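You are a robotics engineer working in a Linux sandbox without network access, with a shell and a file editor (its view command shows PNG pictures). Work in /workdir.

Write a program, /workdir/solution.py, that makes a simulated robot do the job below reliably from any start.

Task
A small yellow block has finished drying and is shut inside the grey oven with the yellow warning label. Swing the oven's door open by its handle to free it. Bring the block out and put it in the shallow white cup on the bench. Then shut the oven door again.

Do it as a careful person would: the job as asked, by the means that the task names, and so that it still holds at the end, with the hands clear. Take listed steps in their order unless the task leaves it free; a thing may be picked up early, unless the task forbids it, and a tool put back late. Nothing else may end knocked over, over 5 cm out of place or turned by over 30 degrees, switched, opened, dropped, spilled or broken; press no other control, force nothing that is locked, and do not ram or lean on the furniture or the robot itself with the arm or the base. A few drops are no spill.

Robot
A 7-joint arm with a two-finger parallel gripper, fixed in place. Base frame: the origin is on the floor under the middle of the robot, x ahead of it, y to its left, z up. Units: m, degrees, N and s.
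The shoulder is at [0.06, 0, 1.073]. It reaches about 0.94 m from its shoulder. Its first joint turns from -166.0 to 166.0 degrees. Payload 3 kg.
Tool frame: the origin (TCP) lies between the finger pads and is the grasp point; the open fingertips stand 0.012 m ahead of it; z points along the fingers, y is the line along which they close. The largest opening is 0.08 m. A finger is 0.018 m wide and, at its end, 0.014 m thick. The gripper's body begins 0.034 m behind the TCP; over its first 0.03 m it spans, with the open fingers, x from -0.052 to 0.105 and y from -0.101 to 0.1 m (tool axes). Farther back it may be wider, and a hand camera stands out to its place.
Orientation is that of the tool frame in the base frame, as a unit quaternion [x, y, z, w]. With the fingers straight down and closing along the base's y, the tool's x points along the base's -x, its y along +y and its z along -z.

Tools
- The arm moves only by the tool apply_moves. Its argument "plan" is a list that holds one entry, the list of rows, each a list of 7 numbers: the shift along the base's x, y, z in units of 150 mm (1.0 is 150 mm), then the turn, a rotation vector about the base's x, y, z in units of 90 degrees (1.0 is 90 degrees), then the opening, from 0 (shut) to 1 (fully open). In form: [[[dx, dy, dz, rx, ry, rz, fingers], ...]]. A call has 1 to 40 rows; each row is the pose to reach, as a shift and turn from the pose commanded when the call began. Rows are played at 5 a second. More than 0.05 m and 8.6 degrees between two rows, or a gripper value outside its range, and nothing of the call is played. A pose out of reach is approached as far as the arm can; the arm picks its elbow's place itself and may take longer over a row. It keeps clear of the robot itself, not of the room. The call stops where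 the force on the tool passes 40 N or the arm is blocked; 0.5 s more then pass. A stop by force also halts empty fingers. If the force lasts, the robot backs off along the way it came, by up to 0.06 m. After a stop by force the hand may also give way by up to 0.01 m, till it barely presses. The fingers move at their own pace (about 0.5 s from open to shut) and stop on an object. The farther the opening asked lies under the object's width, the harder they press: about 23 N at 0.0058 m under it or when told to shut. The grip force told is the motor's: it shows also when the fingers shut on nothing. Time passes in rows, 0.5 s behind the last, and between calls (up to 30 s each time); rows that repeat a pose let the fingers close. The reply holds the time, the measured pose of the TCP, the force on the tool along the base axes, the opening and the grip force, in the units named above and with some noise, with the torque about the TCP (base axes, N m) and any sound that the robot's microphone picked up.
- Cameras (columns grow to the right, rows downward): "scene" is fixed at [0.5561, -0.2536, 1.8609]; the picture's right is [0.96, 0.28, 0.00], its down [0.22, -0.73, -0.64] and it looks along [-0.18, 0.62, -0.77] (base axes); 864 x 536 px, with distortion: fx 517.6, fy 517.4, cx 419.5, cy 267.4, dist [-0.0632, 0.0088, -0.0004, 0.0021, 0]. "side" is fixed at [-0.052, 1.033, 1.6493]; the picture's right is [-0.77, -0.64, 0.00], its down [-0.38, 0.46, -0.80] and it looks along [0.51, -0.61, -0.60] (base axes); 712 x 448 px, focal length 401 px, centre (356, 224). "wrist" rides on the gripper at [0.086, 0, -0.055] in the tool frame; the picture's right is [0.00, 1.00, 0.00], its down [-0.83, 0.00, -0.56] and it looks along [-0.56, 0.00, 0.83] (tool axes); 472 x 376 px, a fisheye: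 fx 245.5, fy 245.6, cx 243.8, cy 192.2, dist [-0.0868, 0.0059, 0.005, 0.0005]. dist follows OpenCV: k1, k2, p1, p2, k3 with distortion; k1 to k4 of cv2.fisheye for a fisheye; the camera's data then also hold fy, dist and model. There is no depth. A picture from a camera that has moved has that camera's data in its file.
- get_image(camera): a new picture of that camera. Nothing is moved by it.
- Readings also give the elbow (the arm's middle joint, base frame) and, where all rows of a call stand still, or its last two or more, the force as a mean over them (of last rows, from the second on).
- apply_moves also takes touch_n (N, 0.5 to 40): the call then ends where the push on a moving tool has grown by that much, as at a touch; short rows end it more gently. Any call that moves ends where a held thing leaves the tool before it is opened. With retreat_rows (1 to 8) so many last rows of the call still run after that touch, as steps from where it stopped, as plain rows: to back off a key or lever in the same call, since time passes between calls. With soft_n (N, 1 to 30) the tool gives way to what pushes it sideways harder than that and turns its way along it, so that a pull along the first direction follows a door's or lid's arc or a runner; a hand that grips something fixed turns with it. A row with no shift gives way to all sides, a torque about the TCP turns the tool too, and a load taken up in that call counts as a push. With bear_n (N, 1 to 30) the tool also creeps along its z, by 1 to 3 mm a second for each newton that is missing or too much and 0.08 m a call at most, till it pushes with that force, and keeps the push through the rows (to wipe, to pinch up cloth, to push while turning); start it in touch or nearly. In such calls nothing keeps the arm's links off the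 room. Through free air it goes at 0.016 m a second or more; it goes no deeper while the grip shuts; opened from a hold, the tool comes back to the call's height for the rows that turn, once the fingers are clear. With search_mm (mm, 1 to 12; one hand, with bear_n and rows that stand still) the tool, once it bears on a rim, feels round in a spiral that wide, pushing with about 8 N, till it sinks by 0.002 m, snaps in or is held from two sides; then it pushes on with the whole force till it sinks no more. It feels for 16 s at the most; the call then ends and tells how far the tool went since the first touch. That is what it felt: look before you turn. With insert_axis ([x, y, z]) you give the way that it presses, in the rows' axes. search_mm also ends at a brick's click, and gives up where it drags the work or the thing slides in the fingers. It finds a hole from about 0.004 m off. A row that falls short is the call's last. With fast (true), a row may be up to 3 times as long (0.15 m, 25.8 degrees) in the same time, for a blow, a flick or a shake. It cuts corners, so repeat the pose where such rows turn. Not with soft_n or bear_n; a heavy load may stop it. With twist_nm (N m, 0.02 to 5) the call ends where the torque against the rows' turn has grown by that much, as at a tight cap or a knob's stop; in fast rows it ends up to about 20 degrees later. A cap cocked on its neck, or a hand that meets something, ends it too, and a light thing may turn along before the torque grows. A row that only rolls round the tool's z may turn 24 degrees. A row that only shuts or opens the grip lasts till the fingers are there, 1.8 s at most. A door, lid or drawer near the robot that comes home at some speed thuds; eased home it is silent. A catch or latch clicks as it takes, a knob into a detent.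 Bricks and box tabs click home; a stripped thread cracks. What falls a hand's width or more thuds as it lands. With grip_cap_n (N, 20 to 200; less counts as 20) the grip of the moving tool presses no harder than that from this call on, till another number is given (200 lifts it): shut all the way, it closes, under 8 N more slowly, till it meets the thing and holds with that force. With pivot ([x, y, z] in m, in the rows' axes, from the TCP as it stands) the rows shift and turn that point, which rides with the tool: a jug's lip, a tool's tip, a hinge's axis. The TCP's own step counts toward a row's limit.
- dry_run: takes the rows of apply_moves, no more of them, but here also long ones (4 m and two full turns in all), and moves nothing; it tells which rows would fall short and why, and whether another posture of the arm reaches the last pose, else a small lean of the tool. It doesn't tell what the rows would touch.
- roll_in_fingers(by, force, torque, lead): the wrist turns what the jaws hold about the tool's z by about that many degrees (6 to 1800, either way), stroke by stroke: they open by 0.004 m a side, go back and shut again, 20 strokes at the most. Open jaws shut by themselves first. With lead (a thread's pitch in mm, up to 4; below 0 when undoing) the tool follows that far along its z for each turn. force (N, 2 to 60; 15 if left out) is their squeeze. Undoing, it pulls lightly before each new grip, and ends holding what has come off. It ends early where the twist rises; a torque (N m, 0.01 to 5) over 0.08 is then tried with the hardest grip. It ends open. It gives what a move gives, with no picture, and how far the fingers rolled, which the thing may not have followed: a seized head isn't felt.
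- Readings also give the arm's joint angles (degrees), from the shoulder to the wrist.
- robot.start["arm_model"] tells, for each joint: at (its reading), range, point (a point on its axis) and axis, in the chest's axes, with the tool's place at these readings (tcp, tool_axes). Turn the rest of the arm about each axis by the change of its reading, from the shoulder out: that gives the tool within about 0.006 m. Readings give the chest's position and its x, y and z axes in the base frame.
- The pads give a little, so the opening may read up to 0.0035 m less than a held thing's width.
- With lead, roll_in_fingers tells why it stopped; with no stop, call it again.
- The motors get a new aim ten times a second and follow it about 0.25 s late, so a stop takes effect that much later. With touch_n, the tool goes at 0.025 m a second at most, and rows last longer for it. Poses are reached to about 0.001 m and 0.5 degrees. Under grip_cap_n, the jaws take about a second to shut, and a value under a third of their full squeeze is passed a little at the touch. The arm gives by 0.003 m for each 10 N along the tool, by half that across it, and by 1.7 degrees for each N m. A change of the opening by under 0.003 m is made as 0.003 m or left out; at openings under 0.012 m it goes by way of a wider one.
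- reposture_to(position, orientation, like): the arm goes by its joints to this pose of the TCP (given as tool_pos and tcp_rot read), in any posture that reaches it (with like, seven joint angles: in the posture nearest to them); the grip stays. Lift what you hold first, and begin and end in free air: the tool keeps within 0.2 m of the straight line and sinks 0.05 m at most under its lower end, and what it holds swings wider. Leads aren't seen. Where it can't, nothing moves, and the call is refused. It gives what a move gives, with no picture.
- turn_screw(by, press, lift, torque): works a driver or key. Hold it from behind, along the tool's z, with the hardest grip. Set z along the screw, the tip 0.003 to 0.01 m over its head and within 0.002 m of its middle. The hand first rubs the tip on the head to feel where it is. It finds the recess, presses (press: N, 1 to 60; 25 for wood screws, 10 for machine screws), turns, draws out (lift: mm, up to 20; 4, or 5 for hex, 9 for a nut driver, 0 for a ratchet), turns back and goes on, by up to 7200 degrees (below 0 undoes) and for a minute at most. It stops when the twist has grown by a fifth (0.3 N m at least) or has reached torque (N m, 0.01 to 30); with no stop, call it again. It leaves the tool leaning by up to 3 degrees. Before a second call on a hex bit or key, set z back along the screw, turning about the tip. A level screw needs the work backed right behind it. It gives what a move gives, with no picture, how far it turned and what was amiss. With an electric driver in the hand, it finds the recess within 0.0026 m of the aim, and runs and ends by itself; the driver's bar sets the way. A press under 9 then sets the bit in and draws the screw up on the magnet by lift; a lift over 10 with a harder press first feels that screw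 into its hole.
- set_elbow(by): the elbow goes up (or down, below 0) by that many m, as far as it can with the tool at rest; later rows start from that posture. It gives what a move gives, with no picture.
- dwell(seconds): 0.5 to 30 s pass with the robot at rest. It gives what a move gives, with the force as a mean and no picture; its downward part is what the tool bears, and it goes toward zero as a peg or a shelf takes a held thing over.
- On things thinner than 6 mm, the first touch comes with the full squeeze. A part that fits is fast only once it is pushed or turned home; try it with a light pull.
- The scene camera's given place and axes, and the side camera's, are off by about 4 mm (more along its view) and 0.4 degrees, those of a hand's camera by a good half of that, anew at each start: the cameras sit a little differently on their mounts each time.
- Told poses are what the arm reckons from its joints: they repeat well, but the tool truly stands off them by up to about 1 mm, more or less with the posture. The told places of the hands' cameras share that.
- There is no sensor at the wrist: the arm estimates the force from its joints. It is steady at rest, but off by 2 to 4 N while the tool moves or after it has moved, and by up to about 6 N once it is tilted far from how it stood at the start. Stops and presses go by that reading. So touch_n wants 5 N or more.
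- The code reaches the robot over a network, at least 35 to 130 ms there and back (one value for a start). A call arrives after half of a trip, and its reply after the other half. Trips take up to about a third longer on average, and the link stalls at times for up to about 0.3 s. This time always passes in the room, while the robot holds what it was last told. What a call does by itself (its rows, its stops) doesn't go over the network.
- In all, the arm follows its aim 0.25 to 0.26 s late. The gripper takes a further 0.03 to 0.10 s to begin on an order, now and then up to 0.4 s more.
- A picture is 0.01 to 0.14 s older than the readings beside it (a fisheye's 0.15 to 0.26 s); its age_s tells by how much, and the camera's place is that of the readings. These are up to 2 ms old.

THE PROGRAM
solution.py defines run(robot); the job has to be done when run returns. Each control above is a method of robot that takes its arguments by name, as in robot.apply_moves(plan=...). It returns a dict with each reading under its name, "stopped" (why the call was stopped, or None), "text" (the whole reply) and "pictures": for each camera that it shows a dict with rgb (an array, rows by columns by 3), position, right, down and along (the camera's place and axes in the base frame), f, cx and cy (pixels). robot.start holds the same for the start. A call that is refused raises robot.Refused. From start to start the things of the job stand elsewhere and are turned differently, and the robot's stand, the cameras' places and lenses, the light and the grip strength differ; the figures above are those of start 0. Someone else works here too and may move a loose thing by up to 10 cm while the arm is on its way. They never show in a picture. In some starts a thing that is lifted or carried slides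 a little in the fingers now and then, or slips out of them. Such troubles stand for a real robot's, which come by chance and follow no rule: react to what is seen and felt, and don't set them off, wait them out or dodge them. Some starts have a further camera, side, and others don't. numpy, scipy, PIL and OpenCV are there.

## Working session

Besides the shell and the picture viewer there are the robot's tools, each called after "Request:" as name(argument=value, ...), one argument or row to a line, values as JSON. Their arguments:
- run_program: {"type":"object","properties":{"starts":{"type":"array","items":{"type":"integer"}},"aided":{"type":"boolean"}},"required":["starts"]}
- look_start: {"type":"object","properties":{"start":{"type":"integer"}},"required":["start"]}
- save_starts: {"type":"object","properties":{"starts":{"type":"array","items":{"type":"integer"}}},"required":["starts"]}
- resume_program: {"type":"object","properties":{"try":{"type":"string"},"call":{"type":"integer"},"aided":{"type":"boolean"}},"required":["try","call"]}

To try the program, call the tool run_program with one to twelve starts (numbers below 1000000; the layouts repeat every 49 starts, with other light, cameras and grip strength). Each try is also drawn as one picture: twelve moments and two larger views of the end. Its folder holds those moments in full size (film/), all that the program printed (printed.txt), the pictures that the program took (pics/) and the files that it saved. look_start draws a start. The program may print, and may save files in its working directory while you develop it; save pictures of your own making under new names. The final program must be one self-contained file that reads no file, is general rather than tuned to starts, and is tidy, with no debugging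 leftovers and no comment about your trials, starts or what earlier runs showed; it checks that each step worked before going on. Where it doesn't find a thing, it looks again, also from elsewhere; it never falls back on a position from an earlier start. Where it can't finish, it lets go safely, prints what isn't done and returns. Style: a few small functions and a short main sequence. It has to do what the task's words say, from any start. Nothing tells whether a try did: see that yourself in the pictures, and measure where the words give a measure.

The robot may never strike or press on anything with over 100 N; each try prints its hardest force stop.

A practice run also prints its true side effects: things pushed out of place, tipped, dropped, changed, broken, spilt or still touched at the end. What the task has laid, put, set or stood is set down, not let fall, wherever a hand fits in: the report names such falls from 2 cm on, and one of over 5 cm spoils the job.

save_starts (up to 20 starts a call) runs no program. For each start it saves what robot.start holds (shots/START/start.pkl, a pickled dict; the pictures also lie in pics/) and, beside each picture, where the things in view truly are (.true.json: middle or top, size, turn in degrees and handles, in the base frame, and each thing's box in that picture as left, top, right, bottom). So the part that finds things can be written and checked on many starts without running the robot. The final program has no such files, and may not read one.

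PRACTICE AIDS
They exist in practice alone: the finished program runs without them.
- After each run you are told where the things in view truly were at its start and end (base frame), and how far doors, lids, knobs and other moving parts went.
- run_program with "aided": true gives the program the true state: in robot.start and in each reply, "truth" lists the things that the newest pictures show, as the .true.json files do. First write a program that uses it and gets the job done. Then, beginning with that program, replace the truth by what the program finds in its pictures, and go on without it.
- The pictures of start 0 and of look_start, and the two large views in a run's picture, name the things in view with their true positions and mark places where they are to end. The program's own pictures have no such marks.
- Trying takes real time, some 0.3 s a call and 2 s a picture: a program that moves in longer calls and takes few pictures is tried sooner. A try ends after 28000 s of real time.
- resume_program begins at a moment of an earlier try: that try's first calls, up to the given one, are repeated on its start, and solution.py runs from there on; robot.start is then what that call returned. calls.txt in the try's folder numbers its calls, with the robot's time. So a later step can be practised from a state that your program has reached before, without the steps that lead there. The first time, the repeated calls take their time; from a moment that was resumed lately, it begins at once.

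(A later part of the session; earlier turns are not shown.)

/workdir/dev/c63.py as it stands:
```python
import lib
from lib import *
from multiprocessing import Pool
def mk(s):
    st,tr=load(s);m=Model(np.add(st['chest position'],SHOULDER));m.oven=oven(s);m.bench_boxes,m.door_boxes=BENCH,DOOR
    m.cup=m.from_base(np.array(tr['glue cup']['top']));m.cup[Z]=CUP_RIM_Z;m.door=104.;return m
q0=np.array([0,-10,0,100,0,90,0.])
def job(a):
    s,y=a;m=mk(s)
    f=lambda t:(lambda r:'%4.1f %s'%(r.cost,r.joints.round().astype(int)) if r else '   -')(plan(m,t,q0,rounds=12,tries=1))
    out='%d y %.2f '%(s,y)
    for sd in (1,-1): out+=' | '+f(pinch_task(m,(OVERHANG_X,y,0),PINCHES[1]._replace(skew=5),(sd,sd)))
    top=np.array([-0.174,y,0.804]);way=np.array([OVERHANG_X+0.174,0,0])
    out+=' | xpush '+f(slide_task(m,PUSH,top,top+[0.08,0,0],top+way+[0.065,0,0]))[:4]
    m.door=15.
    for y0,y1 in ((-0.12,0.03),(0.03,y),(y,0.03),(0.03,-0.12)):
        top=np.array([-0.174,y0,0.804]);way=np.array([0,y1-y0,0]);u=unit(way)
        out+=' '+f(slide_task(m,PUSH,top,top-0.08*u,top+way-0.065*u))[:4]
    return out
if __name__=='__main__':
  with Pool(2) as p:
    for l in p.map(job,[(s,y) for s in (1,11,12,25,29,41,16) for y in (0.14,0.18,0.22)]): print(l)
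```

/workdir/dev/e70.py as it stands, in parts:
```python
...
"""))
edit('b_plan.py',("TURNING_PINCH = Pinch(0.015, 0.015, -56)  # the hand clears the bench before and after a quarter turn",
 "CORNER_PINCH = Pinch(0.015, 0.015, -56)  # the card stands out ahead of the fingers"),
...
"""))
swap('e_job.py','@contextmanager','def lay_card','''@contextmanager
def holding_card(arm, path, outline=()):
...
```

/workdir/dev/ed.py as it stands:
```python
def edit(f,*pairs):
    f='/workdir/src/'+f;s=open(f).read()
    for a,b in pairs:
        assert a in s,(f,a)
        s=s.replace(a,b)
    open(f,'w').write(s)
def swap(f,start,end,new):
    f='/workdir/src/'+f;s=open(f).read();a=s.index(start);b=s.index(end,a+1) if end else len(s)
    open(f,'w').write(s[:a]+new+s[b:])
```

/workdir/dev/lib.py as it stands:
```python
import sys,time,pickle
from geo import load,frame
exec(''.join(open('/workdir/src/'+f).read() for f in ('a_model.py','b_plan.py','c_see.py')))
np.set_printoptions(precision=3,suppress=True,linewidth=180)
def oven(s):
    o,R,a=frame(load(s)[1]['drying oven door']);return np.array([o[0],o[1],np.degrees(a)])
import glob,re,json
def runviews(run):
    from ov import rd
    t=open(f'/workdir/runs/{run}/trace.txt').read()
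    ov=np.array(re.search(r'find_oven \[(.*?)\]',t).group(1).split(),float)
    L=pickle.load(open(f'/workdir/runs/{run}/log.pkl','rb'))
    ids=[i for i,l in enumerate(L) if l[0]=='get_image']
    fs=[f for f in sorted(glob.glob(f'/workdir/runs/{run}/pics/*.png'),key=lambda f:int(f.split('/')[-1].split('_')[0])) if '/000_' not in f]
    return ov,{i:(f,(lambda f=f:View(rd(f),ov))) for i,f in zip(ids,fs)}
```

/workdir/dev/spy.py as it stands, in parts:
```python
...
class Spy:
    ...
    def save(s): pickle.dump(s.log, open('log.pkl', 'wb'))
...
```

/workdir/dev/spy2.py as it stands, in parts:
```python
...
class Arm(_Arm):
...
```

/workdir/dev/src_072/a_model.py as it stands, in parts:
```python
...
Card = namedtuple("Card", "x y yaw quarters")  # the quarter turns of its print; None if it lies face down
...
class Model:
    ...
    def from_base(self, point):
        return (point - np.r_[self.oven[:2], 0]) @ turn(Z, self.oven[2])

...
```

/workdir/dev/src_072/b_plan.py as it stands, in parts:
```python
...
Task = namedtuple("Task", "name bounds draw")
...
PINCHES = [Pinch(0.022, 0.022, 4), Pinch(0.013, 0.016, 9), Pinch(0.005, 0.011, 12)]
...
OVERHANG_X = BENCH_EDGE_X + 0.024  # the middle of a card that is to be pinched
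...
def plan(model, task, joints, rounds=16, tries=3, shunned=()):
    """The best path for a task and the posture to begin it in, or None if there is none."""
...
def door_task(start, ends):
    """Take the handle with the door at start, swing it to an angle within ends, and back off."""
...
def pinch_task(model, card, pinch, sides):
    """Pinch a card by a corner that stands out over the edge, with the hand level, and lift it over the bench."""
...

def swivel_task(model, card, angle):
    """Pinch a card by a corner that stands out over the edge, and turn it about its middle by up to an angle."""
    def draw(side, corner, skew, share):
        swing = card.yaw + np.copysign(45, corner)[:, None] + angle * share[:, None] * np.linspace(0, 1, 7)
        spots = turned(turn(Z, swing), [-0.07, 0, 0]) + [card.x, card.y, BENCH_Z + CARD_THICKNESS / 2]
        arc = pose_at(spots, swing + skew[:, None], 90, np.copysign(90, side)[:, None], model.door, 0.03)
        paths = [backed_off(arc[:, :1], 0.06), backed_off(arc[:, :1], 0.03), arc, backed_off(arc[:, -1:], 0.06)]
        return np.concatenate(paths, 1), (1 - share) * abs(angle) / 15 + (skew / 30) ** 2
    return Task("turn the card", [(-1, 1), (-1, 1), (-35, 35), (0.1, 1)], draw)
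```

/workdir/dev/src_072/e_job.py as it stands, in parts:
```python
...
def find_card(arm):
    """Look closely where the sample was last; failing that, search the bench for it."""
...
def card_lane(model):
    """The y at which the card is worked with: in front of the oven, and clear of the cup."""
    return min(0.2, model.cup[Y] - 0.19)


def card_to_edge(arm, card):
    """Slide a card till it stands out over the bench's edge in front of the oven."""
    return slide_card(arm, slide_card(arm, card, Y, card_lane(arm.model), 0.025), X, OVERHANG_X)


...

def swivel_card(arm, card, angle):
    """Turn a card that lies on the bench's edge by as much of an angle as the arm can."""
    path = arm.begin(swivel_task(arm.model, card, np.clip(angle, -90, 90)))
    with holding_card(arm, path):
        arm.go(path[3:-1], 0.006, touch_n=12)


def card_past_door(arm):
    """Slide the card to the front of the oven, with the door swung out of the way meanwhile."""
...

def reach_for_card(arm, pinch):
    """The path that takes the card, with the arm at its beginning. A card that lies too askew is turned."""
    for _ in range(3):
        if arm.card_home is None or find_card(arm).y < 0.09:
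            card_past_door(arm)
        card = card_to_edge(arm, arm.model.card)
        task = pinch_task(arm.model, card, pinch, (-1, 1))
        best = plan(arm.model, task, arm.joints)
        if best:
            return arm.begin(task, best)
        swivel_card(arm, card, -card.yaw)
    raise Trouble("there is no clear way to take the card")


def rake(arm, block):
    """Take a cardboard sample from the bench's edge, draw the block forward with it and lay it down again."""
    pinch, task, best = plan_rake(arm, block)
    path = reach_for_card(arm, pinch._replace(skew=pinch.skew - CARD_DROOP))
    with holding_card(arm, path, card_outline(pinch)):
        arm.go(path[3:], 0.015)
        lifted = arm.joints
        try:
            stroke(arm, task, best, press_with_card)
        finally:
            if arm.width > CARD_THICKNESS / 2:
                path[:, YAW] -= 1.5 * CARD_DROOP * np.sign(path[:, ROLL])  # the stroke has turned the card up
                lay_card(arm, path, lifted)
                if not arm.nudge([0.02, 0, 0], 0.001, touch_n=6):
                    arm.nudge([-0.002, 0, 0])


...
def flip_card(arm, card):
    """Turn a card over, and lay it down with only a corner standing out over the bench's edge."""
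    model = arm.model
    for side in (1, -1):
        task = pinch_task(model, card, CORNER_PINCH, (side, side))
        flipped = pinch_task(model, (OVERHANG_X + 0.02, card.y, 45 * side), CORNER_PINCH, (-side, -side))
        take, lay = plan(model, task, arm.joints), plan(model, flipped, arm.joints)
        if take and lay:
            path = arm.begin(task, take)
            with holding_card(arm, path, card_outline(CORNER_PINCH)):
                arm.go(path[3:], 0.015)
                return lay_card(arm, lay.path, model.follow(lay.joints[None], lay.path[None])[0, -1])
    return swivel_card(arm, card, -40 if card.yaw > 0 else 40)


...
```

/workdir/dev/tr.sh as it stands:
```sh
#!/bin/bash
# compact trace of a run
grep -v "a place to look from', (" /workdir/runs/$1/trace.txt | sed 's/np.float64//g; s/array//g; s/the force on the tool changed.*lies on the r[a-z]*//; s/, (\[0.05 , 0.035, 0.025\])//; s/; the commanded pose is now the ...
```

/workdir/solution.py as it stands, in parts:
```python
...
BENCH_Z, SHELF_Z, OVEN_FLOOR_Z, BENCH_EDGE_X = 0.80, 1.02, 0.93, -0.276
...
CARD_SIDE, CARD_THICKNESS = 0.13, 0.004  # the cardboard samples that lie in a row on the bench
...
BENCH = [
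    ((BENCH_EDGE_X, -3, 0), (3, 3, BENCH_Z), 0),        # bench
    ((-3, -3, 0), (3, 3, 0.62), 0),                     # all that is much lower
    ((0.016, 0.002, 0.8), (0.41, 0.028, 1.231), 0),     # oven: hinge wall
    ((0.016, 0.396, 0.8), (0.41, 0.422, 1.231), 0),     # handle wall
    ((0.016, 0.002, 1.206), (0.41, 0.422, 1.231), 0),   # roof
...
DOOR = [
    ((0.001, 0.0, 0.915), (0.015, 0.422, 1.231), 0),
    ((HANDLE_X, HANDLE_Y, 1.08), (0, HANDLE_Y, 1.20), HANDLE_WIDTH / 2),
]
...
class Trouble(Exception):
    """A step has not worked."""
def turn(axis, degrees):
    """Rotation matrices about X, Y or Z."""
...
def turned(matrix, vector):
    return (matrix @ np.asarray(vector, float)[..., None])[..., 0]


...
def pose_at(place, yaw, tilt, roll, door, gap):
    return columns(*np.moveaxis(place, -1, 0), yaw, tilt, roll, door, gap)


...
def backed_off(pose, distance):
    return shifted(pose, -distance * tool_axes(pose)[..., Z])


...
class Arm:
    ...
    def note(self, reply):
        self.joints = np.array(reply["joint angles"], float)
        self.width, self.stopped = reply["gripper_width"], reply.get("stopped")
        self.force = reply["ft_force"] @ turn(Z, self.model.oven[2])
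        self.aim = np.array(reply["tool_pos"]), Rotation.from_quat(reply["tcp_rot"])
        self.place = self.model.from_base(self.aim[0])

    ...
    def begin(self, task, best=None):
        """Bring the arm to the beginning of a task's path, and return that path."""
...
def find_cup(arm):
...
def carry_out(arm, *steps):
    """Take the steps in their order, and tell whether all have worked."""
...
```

View /workdir/runs/074_start430/film.png

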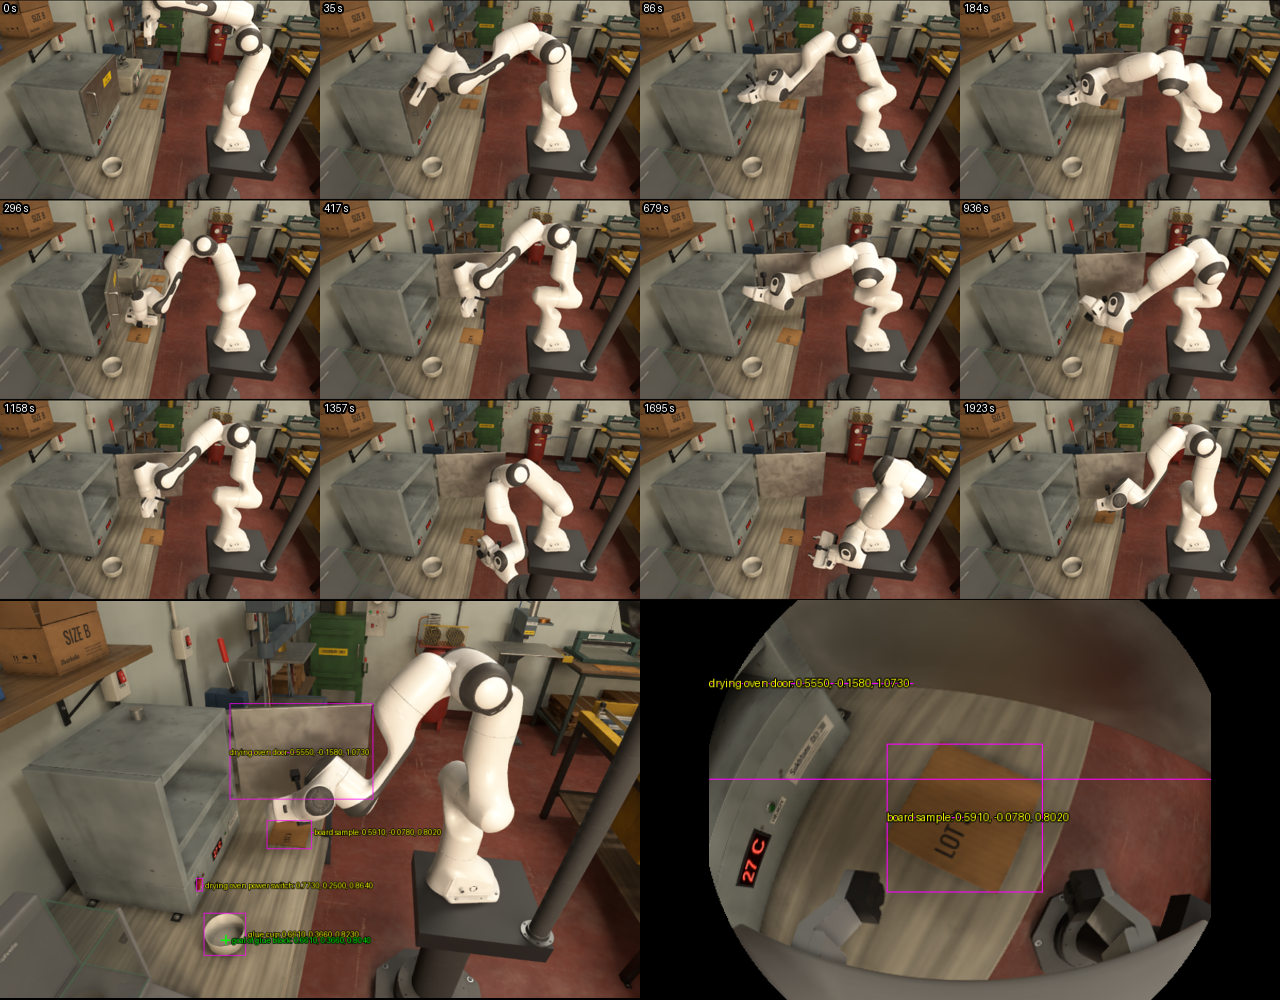

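```bash
cd /workdir; ls runs/074_start430; ls runs/074_start430/pics | wc -l; ls runs/074_start430/pics | grep png | head -30 | tr '\n' ' '; grep -n get_image runs/074_start430/calls.txt | head -30 | cut -d: -f2 | tr '\n' ';'; cmp solution.py <(cat src/*.py) && echo same
```

```text
calls.txt
film
film.png
pics
printed.txt
solution.py
134
000_scene.png 000_side.png 000_wrist.png 005_wrist.png 010_wrist.png 015_wrist.png 044_wrist.png 052_wrist.png 057_wrist.png 078_wrist.png 083_wrist.png 115_wrist.png 119_wrist.png 134_wrist.png 149_wrist.png 174_wrist.png 190_wrist.png 206_wrist.png 239_wrist.png 247_wrist.png 278_wrist.png 285_wrist.png 339_wrist.png 347_wrist.png 360_wrist.png 375_wrist.png 390_wrist.png 424_wrist.png 432_wrist.png 446_wrist.png 4 5.3 s get_image;8 11.3 s get_image;12 18.5 s get_image;34 63.2 s get_image;40 72.0 s get_image;44 79.7 s get_image;60 120.5 s get_image;64 154.1 s get_image;91 232.6 s get_image;95 238.7 s get_image;108 272.7 s get_image;121 305.9 s get_image;143 349.5 s get_image;158 383.0 s get_image;173 413.9 s get_image;200 463.9 s get_image;207 494.6 s get_image;234 550.7 s get_image;240 575.5 s get_image;279 655.5 s get_image;286 685.6 s get_image;299 713.6 s get_image;313 741.2 s get_image;327 768.8 s get_image;353 818.3 s get_image;360 849.6 s get_image;374 878.2 s get_image;388 906.4 s get_image;404 937.8 s get_image;410 961.4 s get_image;same
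```

```bash
cd /workdir/dev; python - <<'E'
from PIL import Image,ImageDraw
fs=['052','057','078','083','239','247']
ims=[Image.open(f'/workdir/runs/074_start430/pics/{f}_wrist.png').convert('RGB') for f in fs]
W,H=ims[0].size;o=Image.new('RGB',(W*3,H*2))
for k,(im,f) in enumerate(zip(ims,fs)):
    ImageDraw.Draw(im).text((5,5),f,fill='white');o.paste(im,(k%3*W,k//3*H))
o.save('t.png')
E
sed -n '44,66p' ../runs/074_start430/calls.txt | tr '\n' ';'; ls -d ../runs/*_start{38,87,136,185,234,283,332,381} 2>/dev/null; for d in $(ls -d ../runs/*_start{38,87,136,185,234,283,332,381} 2>/dev/null); do echo $d; ./tr.sh $(basename $d) 140 2>/dev/null| grep "spot_block\|draw the block" | head -5; done
```

```text
44 79.7 s get_image;45 85.7 s apply_moves;46 89.2 s reposture_to;47 90.5 s reposture_to;48 92.0 s reposture_to;49 103.2 s apply_moves;50 105.4 s apply_moves;51 106.4 s apply_moves;52 110.3 s apply_moves;53 111.3 s apply_moves;54 112.1 s apply_moves;55 113.7 s apply_moves;56 115.0 s apply_moves;57 118.3 s reposture_to;58 119.3 s reposture_to;59 120.5 s reposture_to;60 120.5 s get_image;61 151.8 s reposture_to;62 152.8 s reposture_to;63 154.0 s reposture_to;64 154.1 s get_image;65 183.9 s apply_moves;66 187.2 s reposture_to;../runs/011_start38
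../runs/034_start234
../runs/041_start332
../runs/054_start381
../runs/011_start38
../runs/034_start234
40 spot_block (([0.195, 0.12 , 1.032]), 132) 0.1s
44 spot_block (([0.196, 0.118, 1.032]), 133) 0.1s
44 plan ('draw the block forward', ((1.5), [-45.0, 75.0, -12.283, 0.059, -0.034, -0.028, 1.0, 0.06], [78, 23, -70, 122, -85, 40, -67])) 4.3s
60 spot_block (([0.064, 0.169, 1.032]), 131) 0.1s
82 spot_block (([-0.122,  0.266,  0.812]), 126) 0.1s
../runs/041_start332
40 spot_block (([0.197, 0.117, 1.032]), 132) 0.1s
44 spot_block (([0.201, 0.115, 1.032]), 131) 0.1s
44 plan ('draw the block forward', ((1.5), [-45.0, 75.0, -11.555, 0.062, -0.012, -0.047, 1.0, 0.06, 0.0], [80, 25, -73, 122, -85, 38, -67]))
60 spot_block (([0.056, 0.174, 1.032]), 131) 0.1s
84 spot_block (([-0.126,  0.095,  0.812]), 116) 0.1s
../runs/054_start381
```

View /workdir/dev/t.png

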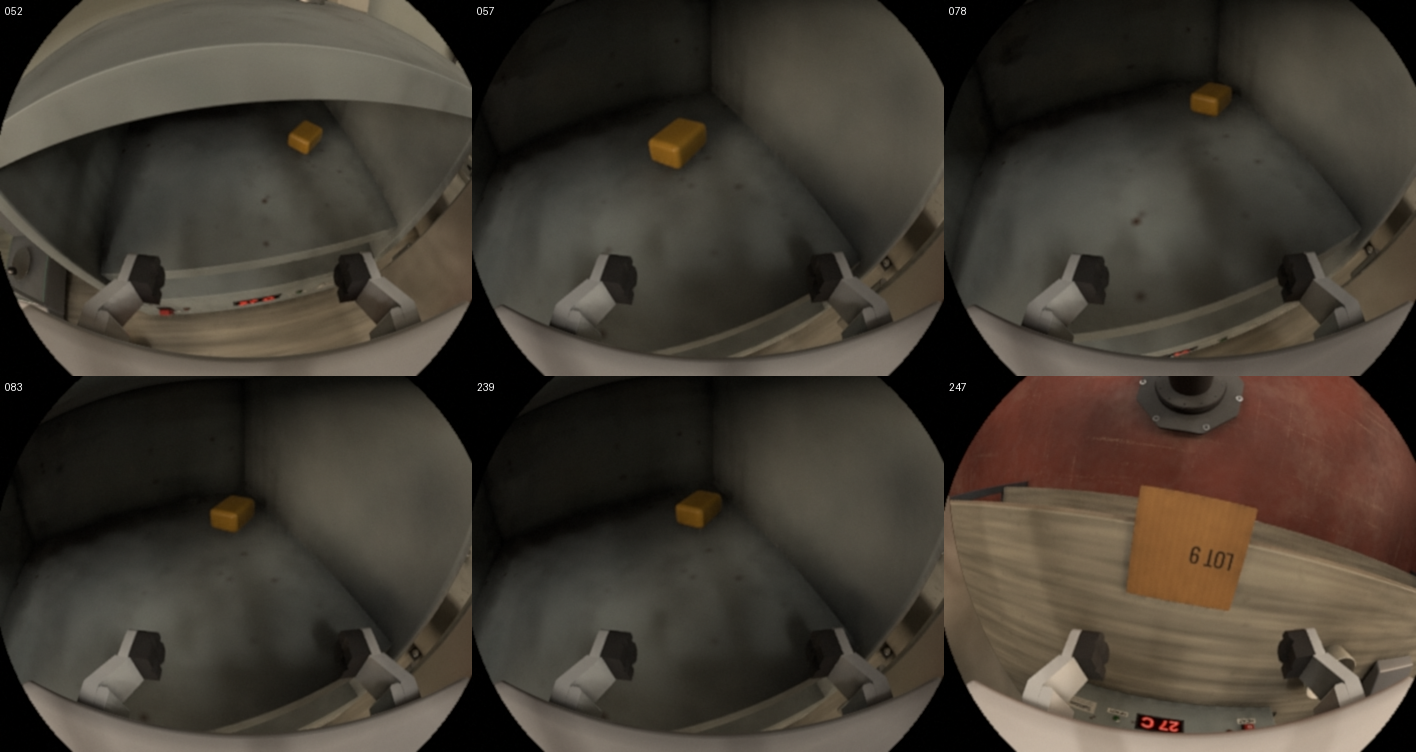

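```bash
cd /workdir/dev; nproc; cat > c72.py <<'E'
from c63 import *
def job(s):
    m=mk(s);y=min(0.2,m.cup[Y]-0.19);sh=m.from_base(m.shoulder)
    r=plan(m,door_task(0,(80,105)),q0,tries=1);m.door=r.numbers[0] if r else 90.
    out='%2d sh(%.2f,%.2f) door %3.0f y %.2f |'%(s,sh[0],sh[1],m.door,y)
    for yaw in (-40,-20,0,20,40):
        out+=' %3d:'%yaw
        for sd in (1,-1):
            r=plan(m,pinch_task(m,(OVERHANG_X,y,yaw),PINCHES[2]._replace(skew=8),(sd,sd)),q0,rounds=10,tries=1)
            out+='%5s'%('%.1f'%r.cost if r else '-')
    return out
if __name__=='__main__':
  with Pool(2) as p:
    for l in sorted(p.map(job,range(49)),key=lambda l:l[3:]): print(l)
E
time python c72.py
```

```text
2multiprocessing.pool.RemoteTraceback: 
"""
Traceback (most recent call last):
  File "/workdir/dev/c72.py", line 3, in job
    m=mk(s);y=min(0.2,m.cup[Y]-0.19);sh=m.from_base(m.shoulder)
  File "/workdir/dev/c63.py", line 6, in mk
    m.cup=m.from_base(np.array(tr['glue cup']['top']));m.cup[Z]=CUP_RIM_Z;m.door=104.;return m
                               ~~^^^^^^^^^^^^
KeyError: 'glue cup'
"""

The above exception was the direct cause of the following exception:

Traceback (most recent call last):
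  File "/workdir/dev/c72.py", line 14, in <module>
    for l in sorted(p.map(job,range(49)),key=lambda l:l[3:]): print(l)
                    ~~~~~^^^^^^^^^^^^^^^
KeyError: 'glue cup'

real	4m22.945s
user	8m9.668s
sys	0m2.444s
```

```bash
cd /workdir/dev; python - <<'E'
s=open('c63.py').read()
s=s.replace("m.cup=m.from_base(np.array(tr['glue cup']['top']))","m.cup=m.from_base(np.array(tr['glue cup']['top'])) if 'glue cup' in tr else np.array([-0.15,0.5,0])")
open('c63.py','w').write(s)
E
cat > c72.py <<'E'
from c63 import *
def job(s):
    m=mk(s);y=min(0.2,m.cup[Y]-0.19);sh=m.from_base(m.shoulder)
    r=plan(m,door_task(0,(80,105)),q0,rounds=10,tries=1);m.door=r.numbers[0] if r else 90.
    out='%2d sh(%.2f,%.2f) h%4.0f door %3.0f y %.2f |'%(s,sh[0],sh[1],m.oven[2],m.door,y)
    for yaw in (-40,-20,0,20,40):
        out+=' %3d:'%yaw
        for sd in (1,-1):
            r=plan(m,pinch_task(m,(OVERHANG_X,y,yaw),PINCHES[2]._replace(skew=8),(sd,sd)),q0,rounds=8,tries=1)
            out+='%4s'%('%.1f'%r.cost if r else '-')
    return out
if __name__=='__main__':
  keys={}
  for s in range(49):
    m=mk(s);sh=m.from_base(m.shoulder);keys.setdefault((round(sh[0]/0.04),round(sh[1]/0.08),round(m.oven[2]/45)),[]).append(s)
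  print(list(keys.values()))
  with Pool(2) as p:
    for l in sorted(p.map(job,[v[0] for v in keys.values()]),key=lambda l:l[3:]): print(l)
E
time python c72.py
```

```text
[[0], [1, 19, 25, 37], [2, 23], [3, 15, 17, 18, 27, 31, 33, 38, 41, 43, 48], [4, 12, 13, 22, 24, 26, 32, 44, 45, 47], [5, 11], [6], [7], [8], [9, 14, 21], [10], [16], [20], [28], [29], [30], [34], [35], [36], [39], [40], [42], [46]]
34 sh(-0.51,0.50) h  90 door  82 y 0.20 | -40:   -   - -20: 3.1   -   0: 1.3 2.0  20:   -   -  40:   -   -
42 sh(-0.52,0.37) h  45 door  96 y 0.20 | -40:   -   - -20:   -   -   0:   -   -  20:   -   -  40:   -   -
 8 sh(-0.55,0.26) h   0 door 105 y 0.20 | -40:   -   - -20:   -   -   0:   -   -  20:   -   -  40:   -   -
 9 sh(-0.57,0.42) h  45 door  91 y 0.20 | -40:   -   - -20:   -   -   0: 2.8   -  20:   - 1.6  40:   -   -
10 sh(-0.60,0.31) h   0 door 105 y 0.20 | -40:   -   - -20:   -   -   0:   -   -  20:   -   -  40:   - 2.0
30 sh(-0.61,0.40) h  90 door  90 y 0.20 | -40:   -   - -20:   -   -   0: 3.0   -  20:   - 1.7  40:   -   -
36 sh(-0.65,-0.04) h   0 door 105 y 0.20 | -40: 0.6   - -20: 0.8   -   0: 2.4 1.2  20:   -   -  40:   -   -
39 sh(-0.65,0.36) h   0 door  91 y 0.20 | -40:   -   - -20:   -   -   0: 3.1 3.7  20:   - 2.2  40:   -   -
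35 sh(-0.66,0.55) h  90 door  80 y 0.20 | -40: 5.6   - -20: 1.1   -   0: 1.0 0.8  20:   -   -  40:   -   -
 6 sh(-0.67,-0.08) h  45 door 105 y 0.20 | -40: 0.6   - -20: 0.8   -   0: 6.6 4.8  20:   -   -  40:   -   -
 2 sh(-0.70,0.01) h   0 door 105 y 0.20 | -40: 0.6   - -20: 0.8   -   0: 2.1 1.4  20:   -   -  40:   -   -
 3 sh(-0.70,0.06) h   0 door 103 y 0.20 | -40: 0.6   - -20: 1.4   -   0: 2.7   -  20:   -   -  40:   -   -
40 sh(-0.70,0.41) h   0 door  85 y 0.20 | -40: 1.3   - -20: 2.6   -   0: 1.4 1.9  20:   -   -  40:   -   -
20 sh(-0.71,0.40) h  90 door  86 y 0.20 | -40:   -   - -20: 2.9   -   0: 1.5 1.7  20:   -   -  40:   -   -
46 sh(-0.72,0.02) h  45 door 105 y 0.09 | -40: 0.8   - -20:   -   -   0:   -   -  20:   -   -  40:   -   -
 7 sh(-0.72,0.37) h  45 door  91 y 0.20 | -40: 1.8   - -20: 3.6   -   0: 1.5 1.4  20:   - 1.2  40:   -   -
 4 sh(-0.75,0.06) h   0 door 105 y 0.20 | -40: 0.6   - -20: 0.9   -   0: 1.2 2.2  20:   -   -  40:   - 3.5
16 sh(-0.77,-0.03) h  45 door 105 y 0.20 | -40: 0.7   - -20: 0.6   -   0: 0.9 1.1  20:   -   -  40:   - 3.6
29 sh(-0.77,0.15) h -45 door 105 y 0.20 | -40: 0.7   - -20: 0.9   -   0: 1.4 2.3  20:   - 1.5  40:   - 5.4
 0 sh(-0.77,0.22) h  45 door  99 y 0.20 | -40: 1.0   - -20: 1.7   -   0: 2.2 1.8  20:   - 1.5  40:   -   -
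 5 sh(-0.80,0.01) h   0 door 102 y 0.20 | -40: 0.6   - -20: 0.6   -   0: 0.8 1.4  20:   -   -  40:   - 8.1
 1 sh(-0.80,0.06) h   0 door 104 y 0.20 | -40: 0.7   - -20: 0.7   -   0: 0.9 2.3  20:   - 1.8  40:   - 5.0
28 sh(-0.82,0.02) h  45 door 104 y 0.20 | -40: 0.7   - -20: 0.7   -   0: 1.0 1.8  20:   -   -  40:   - 5.2
real	1m40.732s
user	3m8.612s
sys	0m1.434s
```

```bash
cd /workdir/dev; python - <<'E'
from ed import *
swap('e_job.py','def reach_for_card','def rake(arm','''def easiest_pinch(arm, card, pinch):
    """The turn of a card after which it is easiest to take, with the task and the plan for taking it."""
    options = []
    for angle in (0, -20, 20, -40, 40):
        task = pinch_task(arm.model, card._replace(yaw=(card.yaw + angle + 45) % 90 - 45), pinch, (-1, 1))
        best = plan(arm.model, task, arm.joints, tries=1)
        if best:
            options.append((best.cost + (angle != 0), angle, task, best))
    if not options:
        raise Trouble("there is no clear way to take the card")
    return min(options, key=lambda option: option[0])[1:]


def reach_for_card(arm, pinch):
    """The path that takes the card, with the arm at its beginning."""
    for _ in range(4):
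        if arm.card_home is None or find_card(arm).y < 0.09:
            card_past_door(arm)
        card = card_to_edge(arm, arm.model.card)
        angle, task, best = easiest_pinch(arm, card, pinch)
        if angle == 0:
            return arm.begin(task, best)
        swivel_card(arm, card, angle)
    raise Trouble("the cardboard sample does not turn")


''')
E
cd ..; cat src/*.py dev/spy2.py > solution.py
```

```text
(no output)
```

Request:
run_program(
  starts=[430],
)

```text
start 430: the program ran to its end; ended at 264 s after 136 calls; force stops 0; side effects: none; picture: runs/075_start430/film.png
truly, at the start (base frame, m): drying oven door middle [0.769, 0.102, 1.073], turned to 0.0 degrees (shut 0.0, open 110.0); glue cup top [0.661, 0.366, 0.804], turned -171.0 degrees
truly, at the end (base frame, m): drying oven door middle [0.769, 0.102, 1.073], turned to 0.0 degrees (shut 0.0, open 110.0); glue block middle [0.663, 0.368, 0.816], turned -27.0 degrees; glue cup top [0.661, 0.366, 0.804], turned -171.0 degrees; small made-up carton front flap middle [0.994, 0.14, 1.554], turned to 100.0 degrees (shut 0.0, open 150.0); small made-up carton middle [1.068, 0.14, 1.47], turned -90.0 degrees; drying oven power switch middle [0.773, 0.25, 0.864], turned to -12.0 degrees (shut -12.0, open 12.0)
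truly, parts that move: drying oven door turns from 0 (shut) to 110 (open) degrees: 0 at the start, 0 to 104.6 on the way, 0 at the end; small made-up carton front flap turns from 0 (shut) to 150 (open) degrees: 100 at the start, 100 to 100 on the way, 100 at the end; drying oven power switch turns from -12 (shut) to 12 (open) degrees: -12 at the start, -12 to -12 on the way, -12 at the end; sample balance side door slides from 0 (shut) to 108 (open) mm: 0 at the start, 0 to 0 on the way, 0 at the end; sample balance tare button slides from 0 (shut) to 2 (open) mm: -0 at the start, -0 to -0 on the way, -0 at the end; sample clamp lever turns from 0 (shut) to 80 (open) degrees: 0 at the start, 0 to 0 on the way, 0 at the end; drying oven wall switch turns from -12 (shut) to 12 (open) degrees: 12 at the start, 12 to 12 on the way, 12 at the end
The block lies in the cup and the oven is shut.
```

```bash
cd /workdir/dev; ./tr.sh 075_start430 170 | grep "find_oven\|spot_block\|stroke\|draw the\|spot_door" | cut -c1-160
OV=$(grep -o "find_oven \[.*\]" ../runs/075_start430/trace.txt | sed 's/find_oven \[ *//; s/ *\]//; s/  */, /g'); echo $OV
cat > x72.py <<E

def experiment(robot):
    arm = Arm(robot); m = arm.model
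    m.oven, m.bench_boxes, m.door_boxes = np.array([$OV]), BENCH, DOOR
    m.door = 105.0
    arm.note(robot.start)
    find_cup(arm)
    carry_out(arm, ("block", move_block), ("door", shut_door), ("card", return_card))
E
cd ..; cat src/*.py dev/spy2.py dev/x72.py > solution.py
```

```text
4 spot_door ((0.4), (([-0.004,  0.007,  0.211]), (0.06598495015959077)), 'believed 0.0') 0.1s
8 spot_door ((3.0), (([-0.005,  0.005,  0.576]), (0.06037580359478574)), 'believed 0.0') 0.1s
8 find_oven [ 0.762 -0.106  0.146] 3.9s
34 spot_door ((104.8), (([ -0.003,  -0.004, 104.656]), (0.05427231718814643)), 'believed 105.0') 0.1s
40 spot_block (([0.195, 0.102, 1.032]), 132) 0.1s
44 spot_block (([0.193, 0.102, 1.032]), 131) 0.1s
44 plan ('draw the block forward', ((1.6), [-45.0, 74.951, -15.855, 0.048, 0.016, -0.075, 1.0, 0.06, 0.0], [76, 22, -67, 120, -85, 41, -72])) 4.0s
55 stroke ('Fmax 7', 0.048) 1.7s
60 spot_block (([0.062, 0.17 , 1.032]), 131) 0.1s
85 spot_block (([-0.099,  0.107,  0.812]), 121) 0.1s
108 spot_block (([-0.098,  0.474,  0.817]), 0) 0.0s
136 spot_door ((0.0), (([ 0.   , -0.   , -0.137]), (0.06557345147171771)), 'believed 0.0') 0.1s
0.762, -0.106, 0.146
```

Request:
resume_program(
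  try="074_start430",
  call=60,
)

```text
start 430: the program ran to its end; ended at 795 s after 292 calls; force stops 0; side effects: none; picture: runs/076_start430/film.png
truly, at the start (base frame, m): drying oven door middle [0.769, 0.102, 1.073], turned to 0.0 degrees (shut 0.0, open 110.0); glue cup top [0.661, 0.366, 0.804], turned -171.0 degrees
truly, at the end (base frame, m): drying oven door middle [0.769, 0.102, 1.073], turned to 0.0 degrees (shut 0.0, open 110.0); glue block middle [0.665, 0.368, 0.816], turned -27.0 degrees; glue cup top [0.661, 0.366, 0.804], turned -171.0 degrees; board sample middle [0.59, -0.229, 0.802], turned -90.0 degrees; board sample middle [0.588, -0.43, 0.802], turned -90.0 degrees; pressure gauge needle middle [0.726, -0.415, 0.875], turned to -0.0 degrees (shut 0.0, open 270.0); pump button middle [0.744, -0.53, 0.895], slid to -0.0 (shut 0.0, open 0.003); gauge zero button middle [0.744, -0.59, 0.895], slid to -0.0 (shut 0.0, open 0.003); board sample middle [0.588, -0.63, 0.802], turned -90.0 degrees
truly, parts that move: drying oven door turns from 0 (shut) to 110 (open) degrees: 0 at the start, 0 to 104.9 on the way, 0 at the end; small made-up carton front flap turns from 0 (shut) to 150 (open) degrees: 100 at the start, 100 to 100 on the way, 100 at the end; drying oven power switch turns from -12 (shut) to 12 (open) degrees: -12 at the start, -12 to -12 on the way, -12 at the end; sample balance side door slides from 0 (shut) to 108 (open) mm: 0 at the start, 0 to 0 on the way, 0 at the end; sample balance tare button slides from 0 (shut) to 2 (open) mm: -0 at the start, -0 to -0 on the way, -0 at the end; sample clamp lever turns from 0 (shut) to 80 (open) degrees: 0 at the start, 0 to 0 on the way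, 0 at the end; drying oven wall switch turns from -12 (shut) to 12 (open) degrees: 12 at the start, 12 to 12 on the way, 12 at the end; pump button slides from 0 (shut) to 3 (open) mm: -0 at the start, -0 to -0 on the way, -0 at the end
```

```bash
cd /workdir/dev; ./tr.sh 076_start430 200 | grep -v "slide a thing\|STOP.* 5 stopped\| slide " | sed 's/\(\.[0-9]\{3\}\)[0-9]*/\1/g' | cut -c1-150 | head -60; cat ../runs/076_start430/printed.txt
```

```text
4 spot_cup [-0.096  0.47   0.845] 0.1s
8 spot_block (([0.241, 0.066, 1.032]), 131) 0.1s
12 spot_block (([0.24 , 0.07 , 1.032]), 133) 0.1s
12 plan ('draw the block forward', None) 8.5s
12 plan ('draw the block forward', ((1.9), [-29.418, 81.707, 9.415, 0.004, -0.021, -0.014, 1.0, 0.121, 0.02], [61, -2, -39, 135, -113, 58, -28])) 6.9s
12 plan ('draw the block forward', ((1.7), [-26.647, 76.646, 10.268, 0.004, -0.028, -0.029, 1.0, 0.108, 0.02], [39, -4, -18, 136, -111, 51, -30])) 6.6
12 plan ('draw the block forward', ((1.7), [-24.484, 73.188, 9.544, 0.004, -0.036, -0.034, 1.0, 0.096, 0.02], [14, -6, 5, 137, -110, 45, -32])) 6.9s
12 plan ('swing the door', ((1.2), [15.0, 1.178, 51.187, 50.409, 52.779, 2.234, 11.321, 11.578], [-74, 15, 29, 82, 20, 129, -144])) 3.7s
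34 pull_handle ('Fmax 8', 0.039) 5.8s
40 spot_door ((15.6), (([-0.001,  0.001, 14.937]), (0.060)), 'believed 15.0') 0.1s
44 spot_card Card(x=(-0.175), y=(-0.121), yaw=(0.078), quarters=np.int64(0)) 0.1s
57 spot_card Card(x=(-0.173), y=(0.060), yaw=(-0.095), quarters=np.int64(0)) 0.0s
70 spot_card Card(x=(-0.170), y=(0.198), yaw=(0.133), quarters=np.int64(0)) 0.1s
70 plan ('swing the door', ((0.9), [105.0, 1.178, 39.956, 39.246, 39.896, 12.48, -1.237, 1.937], [20, -17, 3, 128, 8, 29, -10])) 3.4s
87 pull_handle ('Fmax 8', 0.039) 5.3s
92 spot_door ((105.2), (([ -0.004,  -0.005, 104.853]), (0.055)), 'believed 105.0') 0.1s
106 spot_card Card(x=(-0.255), y=(0.202), yaw=(0.209), quarters=np.int64(0)) 0.1s
106 plan ('take the card', None) 1.0s
106 plan ('take the card', ((2.0), [0.384], [117, 60, -46, 157, -88, 48, -70])) 1.2s
106 plan ('take the card', None) 1.2s
106 plan ('take the card', ((1.0), [0.654], [98, 46, -36, 147, -70, 64, -92])) 1.2s
106 plan ('take the card', None) 1.2s
106 plan ('turn the card', ((2.7), [-0.121, -0.557, 6.65, 0.224], [113, 56, -46, 142, -58, 55, 77])) 1.8s
117 swivel_card ('Fmax 5', 0.029) 4.2s
122 spot_card Card(x=(-0.255), y=(0.201), yaw=(-9.024), quarters=np.int64(0)) 0.1s
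122 plan ('take the card', ((2.9), [0.093], [118, 67, -43, 160, -102, 50, -52])) 1.2s
122 plan ('take the card', ((1.6), [0.839], [100, 47, -37, 153, -84, 62, -81])) 1.1s
122 plan ('take the card', None) 1.0s
122 plan ('take the card', None) 1.2s
122 plan ('take the card', None) 1.1s
122 plan ('turn the card', ((2.1), [-0.12, -0.886, 6.543, 0.1], [103, 53, -41, 134, -52, 64, 71])) 2.0s
131 swivel_card ('Fmax 5', 0.029) 4.3s
136 spot_card Card(x=(-0.253), y=(0.200), yaw=(-11.110), quarters=np.int64(0)) 0.1s
136 plan ('take the card', ((2.3), [0.473], [118, 66, -44, 160, -100, 48, -55])) 1.0s
136 plan ('take the card', ((1.4), [0.398], [101, 47, -38, 152, -81, 62, -83])) 0.9s
136 plan ('take the card', None) 0.8s
136 plan ('take the card', None) 0.9s
136 plan ('take the card', None) 0.8s
152 stroke ('Fmax 5', 0.003) 3.2s
  STOP 159 apply_moves 6 stopped in row 20:  [0.1, 0.1, -0.9] 0.003
162 rake ('Fmax 4', 0.030) 93.6s
169 spot_block (([0.062, 0.165, 1.032]), 132) 0.1s
169 plan ('take the block', ((3.2), [-2.06, 3.436, 49.425, -0.329, 28.852, -1.086, 0.004], [50, 21, -37, 102, -45, 44, 91])) 1.5s
181 take_block ('Fmax 5', 0.034) 1.8s
181 plan ('set the block down', ((3.3), [-0.101, 0.1, -59.768, -11.336, 0.001], [60, 33, -57, 127, -24, 22, 91])) 0.9s
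  STOP 186 apply_moves 6 stopped in row 14:  [0.6, 0.7, -0.4] 0.034
188 put_block ('Fmax 3', 0.038) 2.8s
193 spot_cup None 0.1s
193 spot_block (([-0.099,  0.102,  0.812]), 120) 0.1s
193 plan ('take the block', ((0.3), [-2.238, 0.173, 17.727, 0.498, 90.0, -0.329, 0.003], [54, 27, -53, 122, 9, 34, 58])) 1.8s
203 take_block ('Fmax 3', 0.034) 2.2s
203 plan ('set the block down', ((2.8), [-0.096, 0.47, -25.65, -5.248, 0.006], [60, 39, -32, 95, 12, 45, 52])) 0.9s
207 spot_cup [-0.099  0.475  0.845] 0.1s
211 put_block ('Fmax 3', 0.039) 3.1s
216 spot_cup [-0.099  0.474  0.845] 0.1s
216 spot_block (([-0.099,  0.474,  0.817]), 0) 0.0s
216 plan ('swing the door', ((1.2), [1.5, 1.178, 49.217, 49.204, 49.798, 3.127, 10.819, 15.781], [-73, 14, 28, 83, 19, 129, -145])) 3.7s
  STOP 237 apply_moves 8 stopped in row 10:  [2.9, 1.3, -0.2] 0.012
239 pull_handle ('Fmax 7', 0.039) 7.6s
245 spot_door ((0.0), (([ 0.001, -0.001,  0.133]), (0.065)), 'believed 0.0') 0.1s
```

```bash
cd /workdir/dev; cat > c73.py <<'E'
from c63 import *
DOORS={34:82,42:96,8:105,9:91,10:105,30:90,36:105,39:91,35:80,6:105,2:105,3:104,38:105,40:85,20:86,46:105,7:91,4:105,0:99}
def job(s):
    m=mk(s);sh=m.from_base(m.shoulder);m.door=DOORS[s];cup=m.cup.copy();m.cup=None
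    out='%2d sh(%.2f,%.2f) cup(%.2f,%.2f) |'%(s,sh[0],sh[1],cup[0],cup[1])
    f=lambda t:plan(m,t,q0,rounds=8,tries=1)
    for y in (0.12,0.2,0.28,0.36,0.5,0.62):
        r=f(pinch_task(m,(OVERHANG_X,y,0),PINCHES[1]._replace(skew=5),(-1,1)));out+='%4s'%('%.1f'%r.cost if r else '-')
    out+=' | swivel'
    for ang in (-40,50,40,-50):
        r=plan(m,swivel_task(m,Card(OVERHANG_X,0.2,0,0),ang),q0,rounds=10,tries=1);out+=' %d:%s'%(ang,'%.0f'%(r.numbers[3]*ang) if r else '-')
    return out
if __name__=='__main__':
  print([(s,round(float(mk(s).cup[1]),2)) for s in (3,15,17,18,27,31,33,38,41,43,48,9,14,21)])
  with Pool(2) as p:
    for l in p.map(job,list(DOORS)): print(l)
E
time python c73.py
```

```text
[(3, 0.54), (15, 0.51), (17, 0.39), (18, 0.78), (27, 0.55), (31, 0.34), (33, 0.6), (38, 0.48), (41, 0.4), (43, 0.58), (48, 0.63), (9, 0.6), (14, 0.85), (21, 0.6)]
34 sh(-0.51,0.50) cup(0.08,0.54) |   - 1.3   -   -   -   - | swivel -40:-40 50:41 40:40 -50:-45
42 sh(-0.52,0.37) cup(-0.14,0.51) | 2.5   -   -   -   -   - | swivel -40:-32 50:5 40:4 -50:-22
 8 sh(-0.55,0.26) cup(-0.05,0.49) |   -   -   -   - 2.0 0.6 | swivel -40:-5 50:5 40:4 -50:-5
 9 sh(-0.57,0.42) cup(-0.07,0.60) | 1.5 2.4   -   -   -   - | swivel -40:-34 50:5 40:4 -50:-35
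10 sh(-0.60,0.31) cup(-0.21,0.41) | 3.0   -   -   -   - 0.7 | swivel -40:-21 50:5 40:5 -50:-20
30 sh(-0.61,0.40) cup(-0.15,0.50) | 2.0 2.6   -   -   -   - | swivel -40:-31 50:5 40:4 -50:-32
36 sh(-0.65,-0.04) cup(-0.11,0.41) |   - 1.1 0.6 0.5 0.5 0.5 | swivel -40:-5 50:50 40:40 -50:-50
39 sh(-0.65,0.36) cup(0.15,0.50) |   - 3.5   -   -   - 0.9 | swivel -40:-27 50:5 40:5 -50:-27
35 sh(-0.66,0.55) cup(-0.01,0.50) |   - 0.8 0.7 1.4   -   - | swivel -40:-40 50:50 40:40 -50:-50
 6 sh(-0.67,-0.08) cup(-0.18,0.49) | 1.8 1.8 0.6 0.5 0.5 0.7 | swivel -40:-40 50:50 40:40 -50:-50
 2 sh(-0.70,0.01) cup(-0.09,0.46) | 5.8 1.2 0.7 0.5 0.5 0.5 | swivel -40:-40 50:50 40:40 -50:-50
 3 sh(-0.70,0.06) cup(-0.08,0.54) |   - 2.2 1.0 0.6 0.5 0.5 | swivel -40:-40 50:48 40:40 -50:-50
38 sh(-0.70,0.11) cup(-0.10,0.48) |   - 6.4 1.6 0.8 0.5 0.5 | swivel -40:-5 50:41 40:40 -50:-50
40 sh(-0.70,0.41) cup(0.05,0.53) | 2.4 1.3 1.6 5.6 6.4 1.0 | swivel -40:-40 50:41 40:40 -50:-50
20 sh(-0.71,0.40) cup(-0.11,0.41) | 1.9 1.3 1.4 5.1   -   - | swivel -40:-40 50:15 40:40 -50:-50
46 sh(-0.72,0.02) cup(-0.13,0.28) |   - 1.2 0.8 0.6 0.5 0.6 | swivel -40:-5 50:50 40:40 -50:-5
 7 sh(-0.72,0.37) cup(-0.20,0.45) | 1.1 1.3 1.6 6.2 2.1 0.8 | swivel -40:-40 50:45 40:40 -50:-50
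 4 sh(-0.75,0.06) cup(-0.19,0.40) | 1.9 1.2 0.9 0.6 0.5 0.5 | swivel -40:-40 50:50 40:40 -50:-50
 0 sh(-0.77,0.22) cup(-0.03,0.50) | 1.7 1.9 6.8 1.6 0.8 0.6 | swivel -40:-40 50:39 40:39 -50:-45
real	1m3.244s
user	1m59.391s
sys	0m1.263s
```

```bash
cd /workdir/dev; cat > c74.py <<'E'
from c73 import *
DOORS.update({17:105,31:105,41:105,15:105})
def easiest(m,card,pinch):
    o=[]
    for a in (0,-20,20,-40,40):
        r=plan(m,pinch_task(m,card._replace(yaw=(card.yaw+a+45)%90-45),pinch,(-1,1)),q0,rounds=10,tries=1)
        if r:o.append((r.cost+(a!=0),a))
    return min(o) if o else (None,None)
def job(s):
    m=mk(s);m.door=DOORS[s];sh=m.from_base(m.shoulder)
    y=min(0.2,m.cup[Y]-0.19);out='%2d sh(%.2f,%.2f) y %.2f |'%(s,sh[0],sh[1],y)
    card=Card(OVERHANG_X,y,0,0)
    for k in range(4):
        c,a=easiest(m,card,PINCHES[1]._replace(skew=5))
        if a is None: return out+' NONE'
        if a==0: return out+' take at %.0f cost %.1f'%(card.yaw,c)
        rs=[(r.cost,r.numbers[3]*b) for b in (a,a-90*np.sign(a)) for r in [plan(m,swivel_task(m,card,b),q0,rounds=10,tries=1)] if r]
        if not rs: return out+' NO SWIVEL'
        d=min(rs)[1];out+=' want %d turn %.0f;'%(a,d);card=card._replace(yaw=(card.yaw+d+45)%90-45)
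    return out+' STUCK'
if __name__=='__main__':
  with Pool(2) as p:
    for l in p.map(job,list(DOORS)): print(l)
E
time python c74.py
```

```text
34 sh(-0.51,0.50) y 0.20 | take at 0 cost 1.3
42 sh(-0.52,0.37) y 0.20 | NONE
 8 sh(-0.55,0.26) y 0.20 | NONE
 9 sh(-0.57,0.42) y 0.20 | take at 0 cost 2.4
10 sh(-0.60,0.31) y 0.20 | want 40 turn -21; NONE
30 sh(-0.61,0.40) y 0.20 | take at 0 cost 2.6
36 sh(-0.65,-0.04) y 0.20 | take at 0 cost 1.1
39 sh(-0.65,0.36) y 0.20 | want 20 turn 5; take at 5 cost 2.2
35 sh(-0.66,0.55) y 0.20 | take at 0 cost 0.8
 6 sh(-0.67,-0.08) y 0.20 | want -20 turn -5; take at -5 cost 0.7
 2 sh(-0.70,0.01) y 0.20 | take at 0 cost 1.2
 3 sh(-0.70,0.06) y 0.20 | want -40 turn 48; take at -42 cost 1.0
38 sh(-0.70,0.11) y 0.20 | want -40 turn -40; take at -40 cost 0.9
40 sh(-0.70,0.41) y 0.20 | take at 0 cost 1.3
20 sh(-0.71,0.40) y 0.20 | take at 0 cost 1.3
46 sh(-0.72,0.02) y 0.09 | want -40 turn 41; want 20 turn 20; take at -29 cost 1.4
 7 sh(-0.72,0.37) y 0.20 | take at 0 cost 1.3
 4 sh(-0.75,0.06) y 0.20 | take at 0 cost 1.2
 0 sh(-0.77,0.22) y 0.20 | take at 0 cost 1.9
17 sh(-0.70,0.11) y 0.20 | want -40 turn 41; want 20 turn 20; take at -29 cost 1.4
31 sh(-0.70,0.06) y 0.15 | want -40 turn 41; want 20 turn 20; take at -29 cost 1.5
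41 sh(-0.70,0.06) y 0.20 | want -40 turn 48; take at -42 cost 1.0
15 sh(-0.70,0.06) y 0.20 | want -40 turn 48; take at -42 cost 1.0
real	0m59.770s
user	1m55.063s
sys	0m0.970s
```

```bash
cd /workdir/dev; python - <<'E'
from ed import *
swap('b_plan.py','def swivel_task',None,'''def swivel_task(model, card, angles):
    """Pinch a card by a corner that stands out over the edge, and turn it toward one of these angles."""
    def draw(choice, share, side, corner, skew):
        angle = np.clip(angles, -90, 90)[choice.astype(int)]
        swing = card.yaw + np.copysign(45, corner)[:, None] + (share * angle)[:, None] * np.linspace(0, 1, 7)
        spots = turned(turn(Z, swing), [-0.07, 0, 0]) + [card.x, card.y, BENCH_Z + CARD_THICKNESS / 2]
        arc = pose_at(spots, swing + skew[:, None], 90, np.copysign(90, side)[:, None], model.door, 0.03)
        paths = [backed_off(arc[:, :1], 0.06), backed_off(arc[:, :1], 0.03), arc, backed_off(arc[:, -1:], 0.06)]
        return np.concatenate(paths, 1), (1 - share) * np.abs(angle) / 15 + (skew / 30) ** 2
    return Task("turn the card", [(0, len(angles) - 0.01), (0.1, 1), (-1, 1), (-1, 1), (-35, 35)], draw)


''')
edit('e_job.py',
('''def swivel_card(arm, card, angle):
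    """Turn a card that lies on the bench's edge by as much of an angle as the arm can."""
    path = arm.begin(swivel_task(arm.model, card, np.clip(angle, -90, 90)))
''','''def swivel_card(arm, card, *angles):
    """Turn a card that lies on the bench's edge by one of these angles, or by as much as the arm can."""
    path = arm.begin(swivel_task(arm.model, card, angles))
'''),
("best.cost + (angle != 0)","best.cost + 1.5 * (angle != 0)"),
("        swivel_card(arm, card, angle)\n","        swivel_card(arm, card, angle, angle - 90 * np.sign(angle))\n"),
("find_card(arm).y < 0.09:","find_card(arm).y < card_lane(arm.model) / 2:"),
("return swivel_card(arm, card, -40 if card.yaw > 0 else 40)","return swivel_card(arm, card, -45, 45)"))
E
tail -c 300 ../src/b_plan.py; head -3 ../src/c_see.py; cd ..; cat src/*.py dev/spy2.py dev/x72.py > solution.py
```

```text
 = [backed_off(arc[:, :1], 0.06), backed_off(arc[:, :1], 0.03), arc, backed_off(arc[:, -1:], 0.06)]
        return np.concatenate(paths, 1), (1 - share) * np.abs(angle) / 15 + (skew / 30) ** 2
    return Task("turn the card", [(0, len(angles) - 0.01), (0.1, 1), (-1, 1), (-1, 1), (-35, 35)], draw)


# ---------------------------------------------------------------- seeing

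LABEL_COLOUR, CARD_COLOUR = (34, 65, 0.52), (20, 42, 0.44)  # least and most hue, least saturation
```

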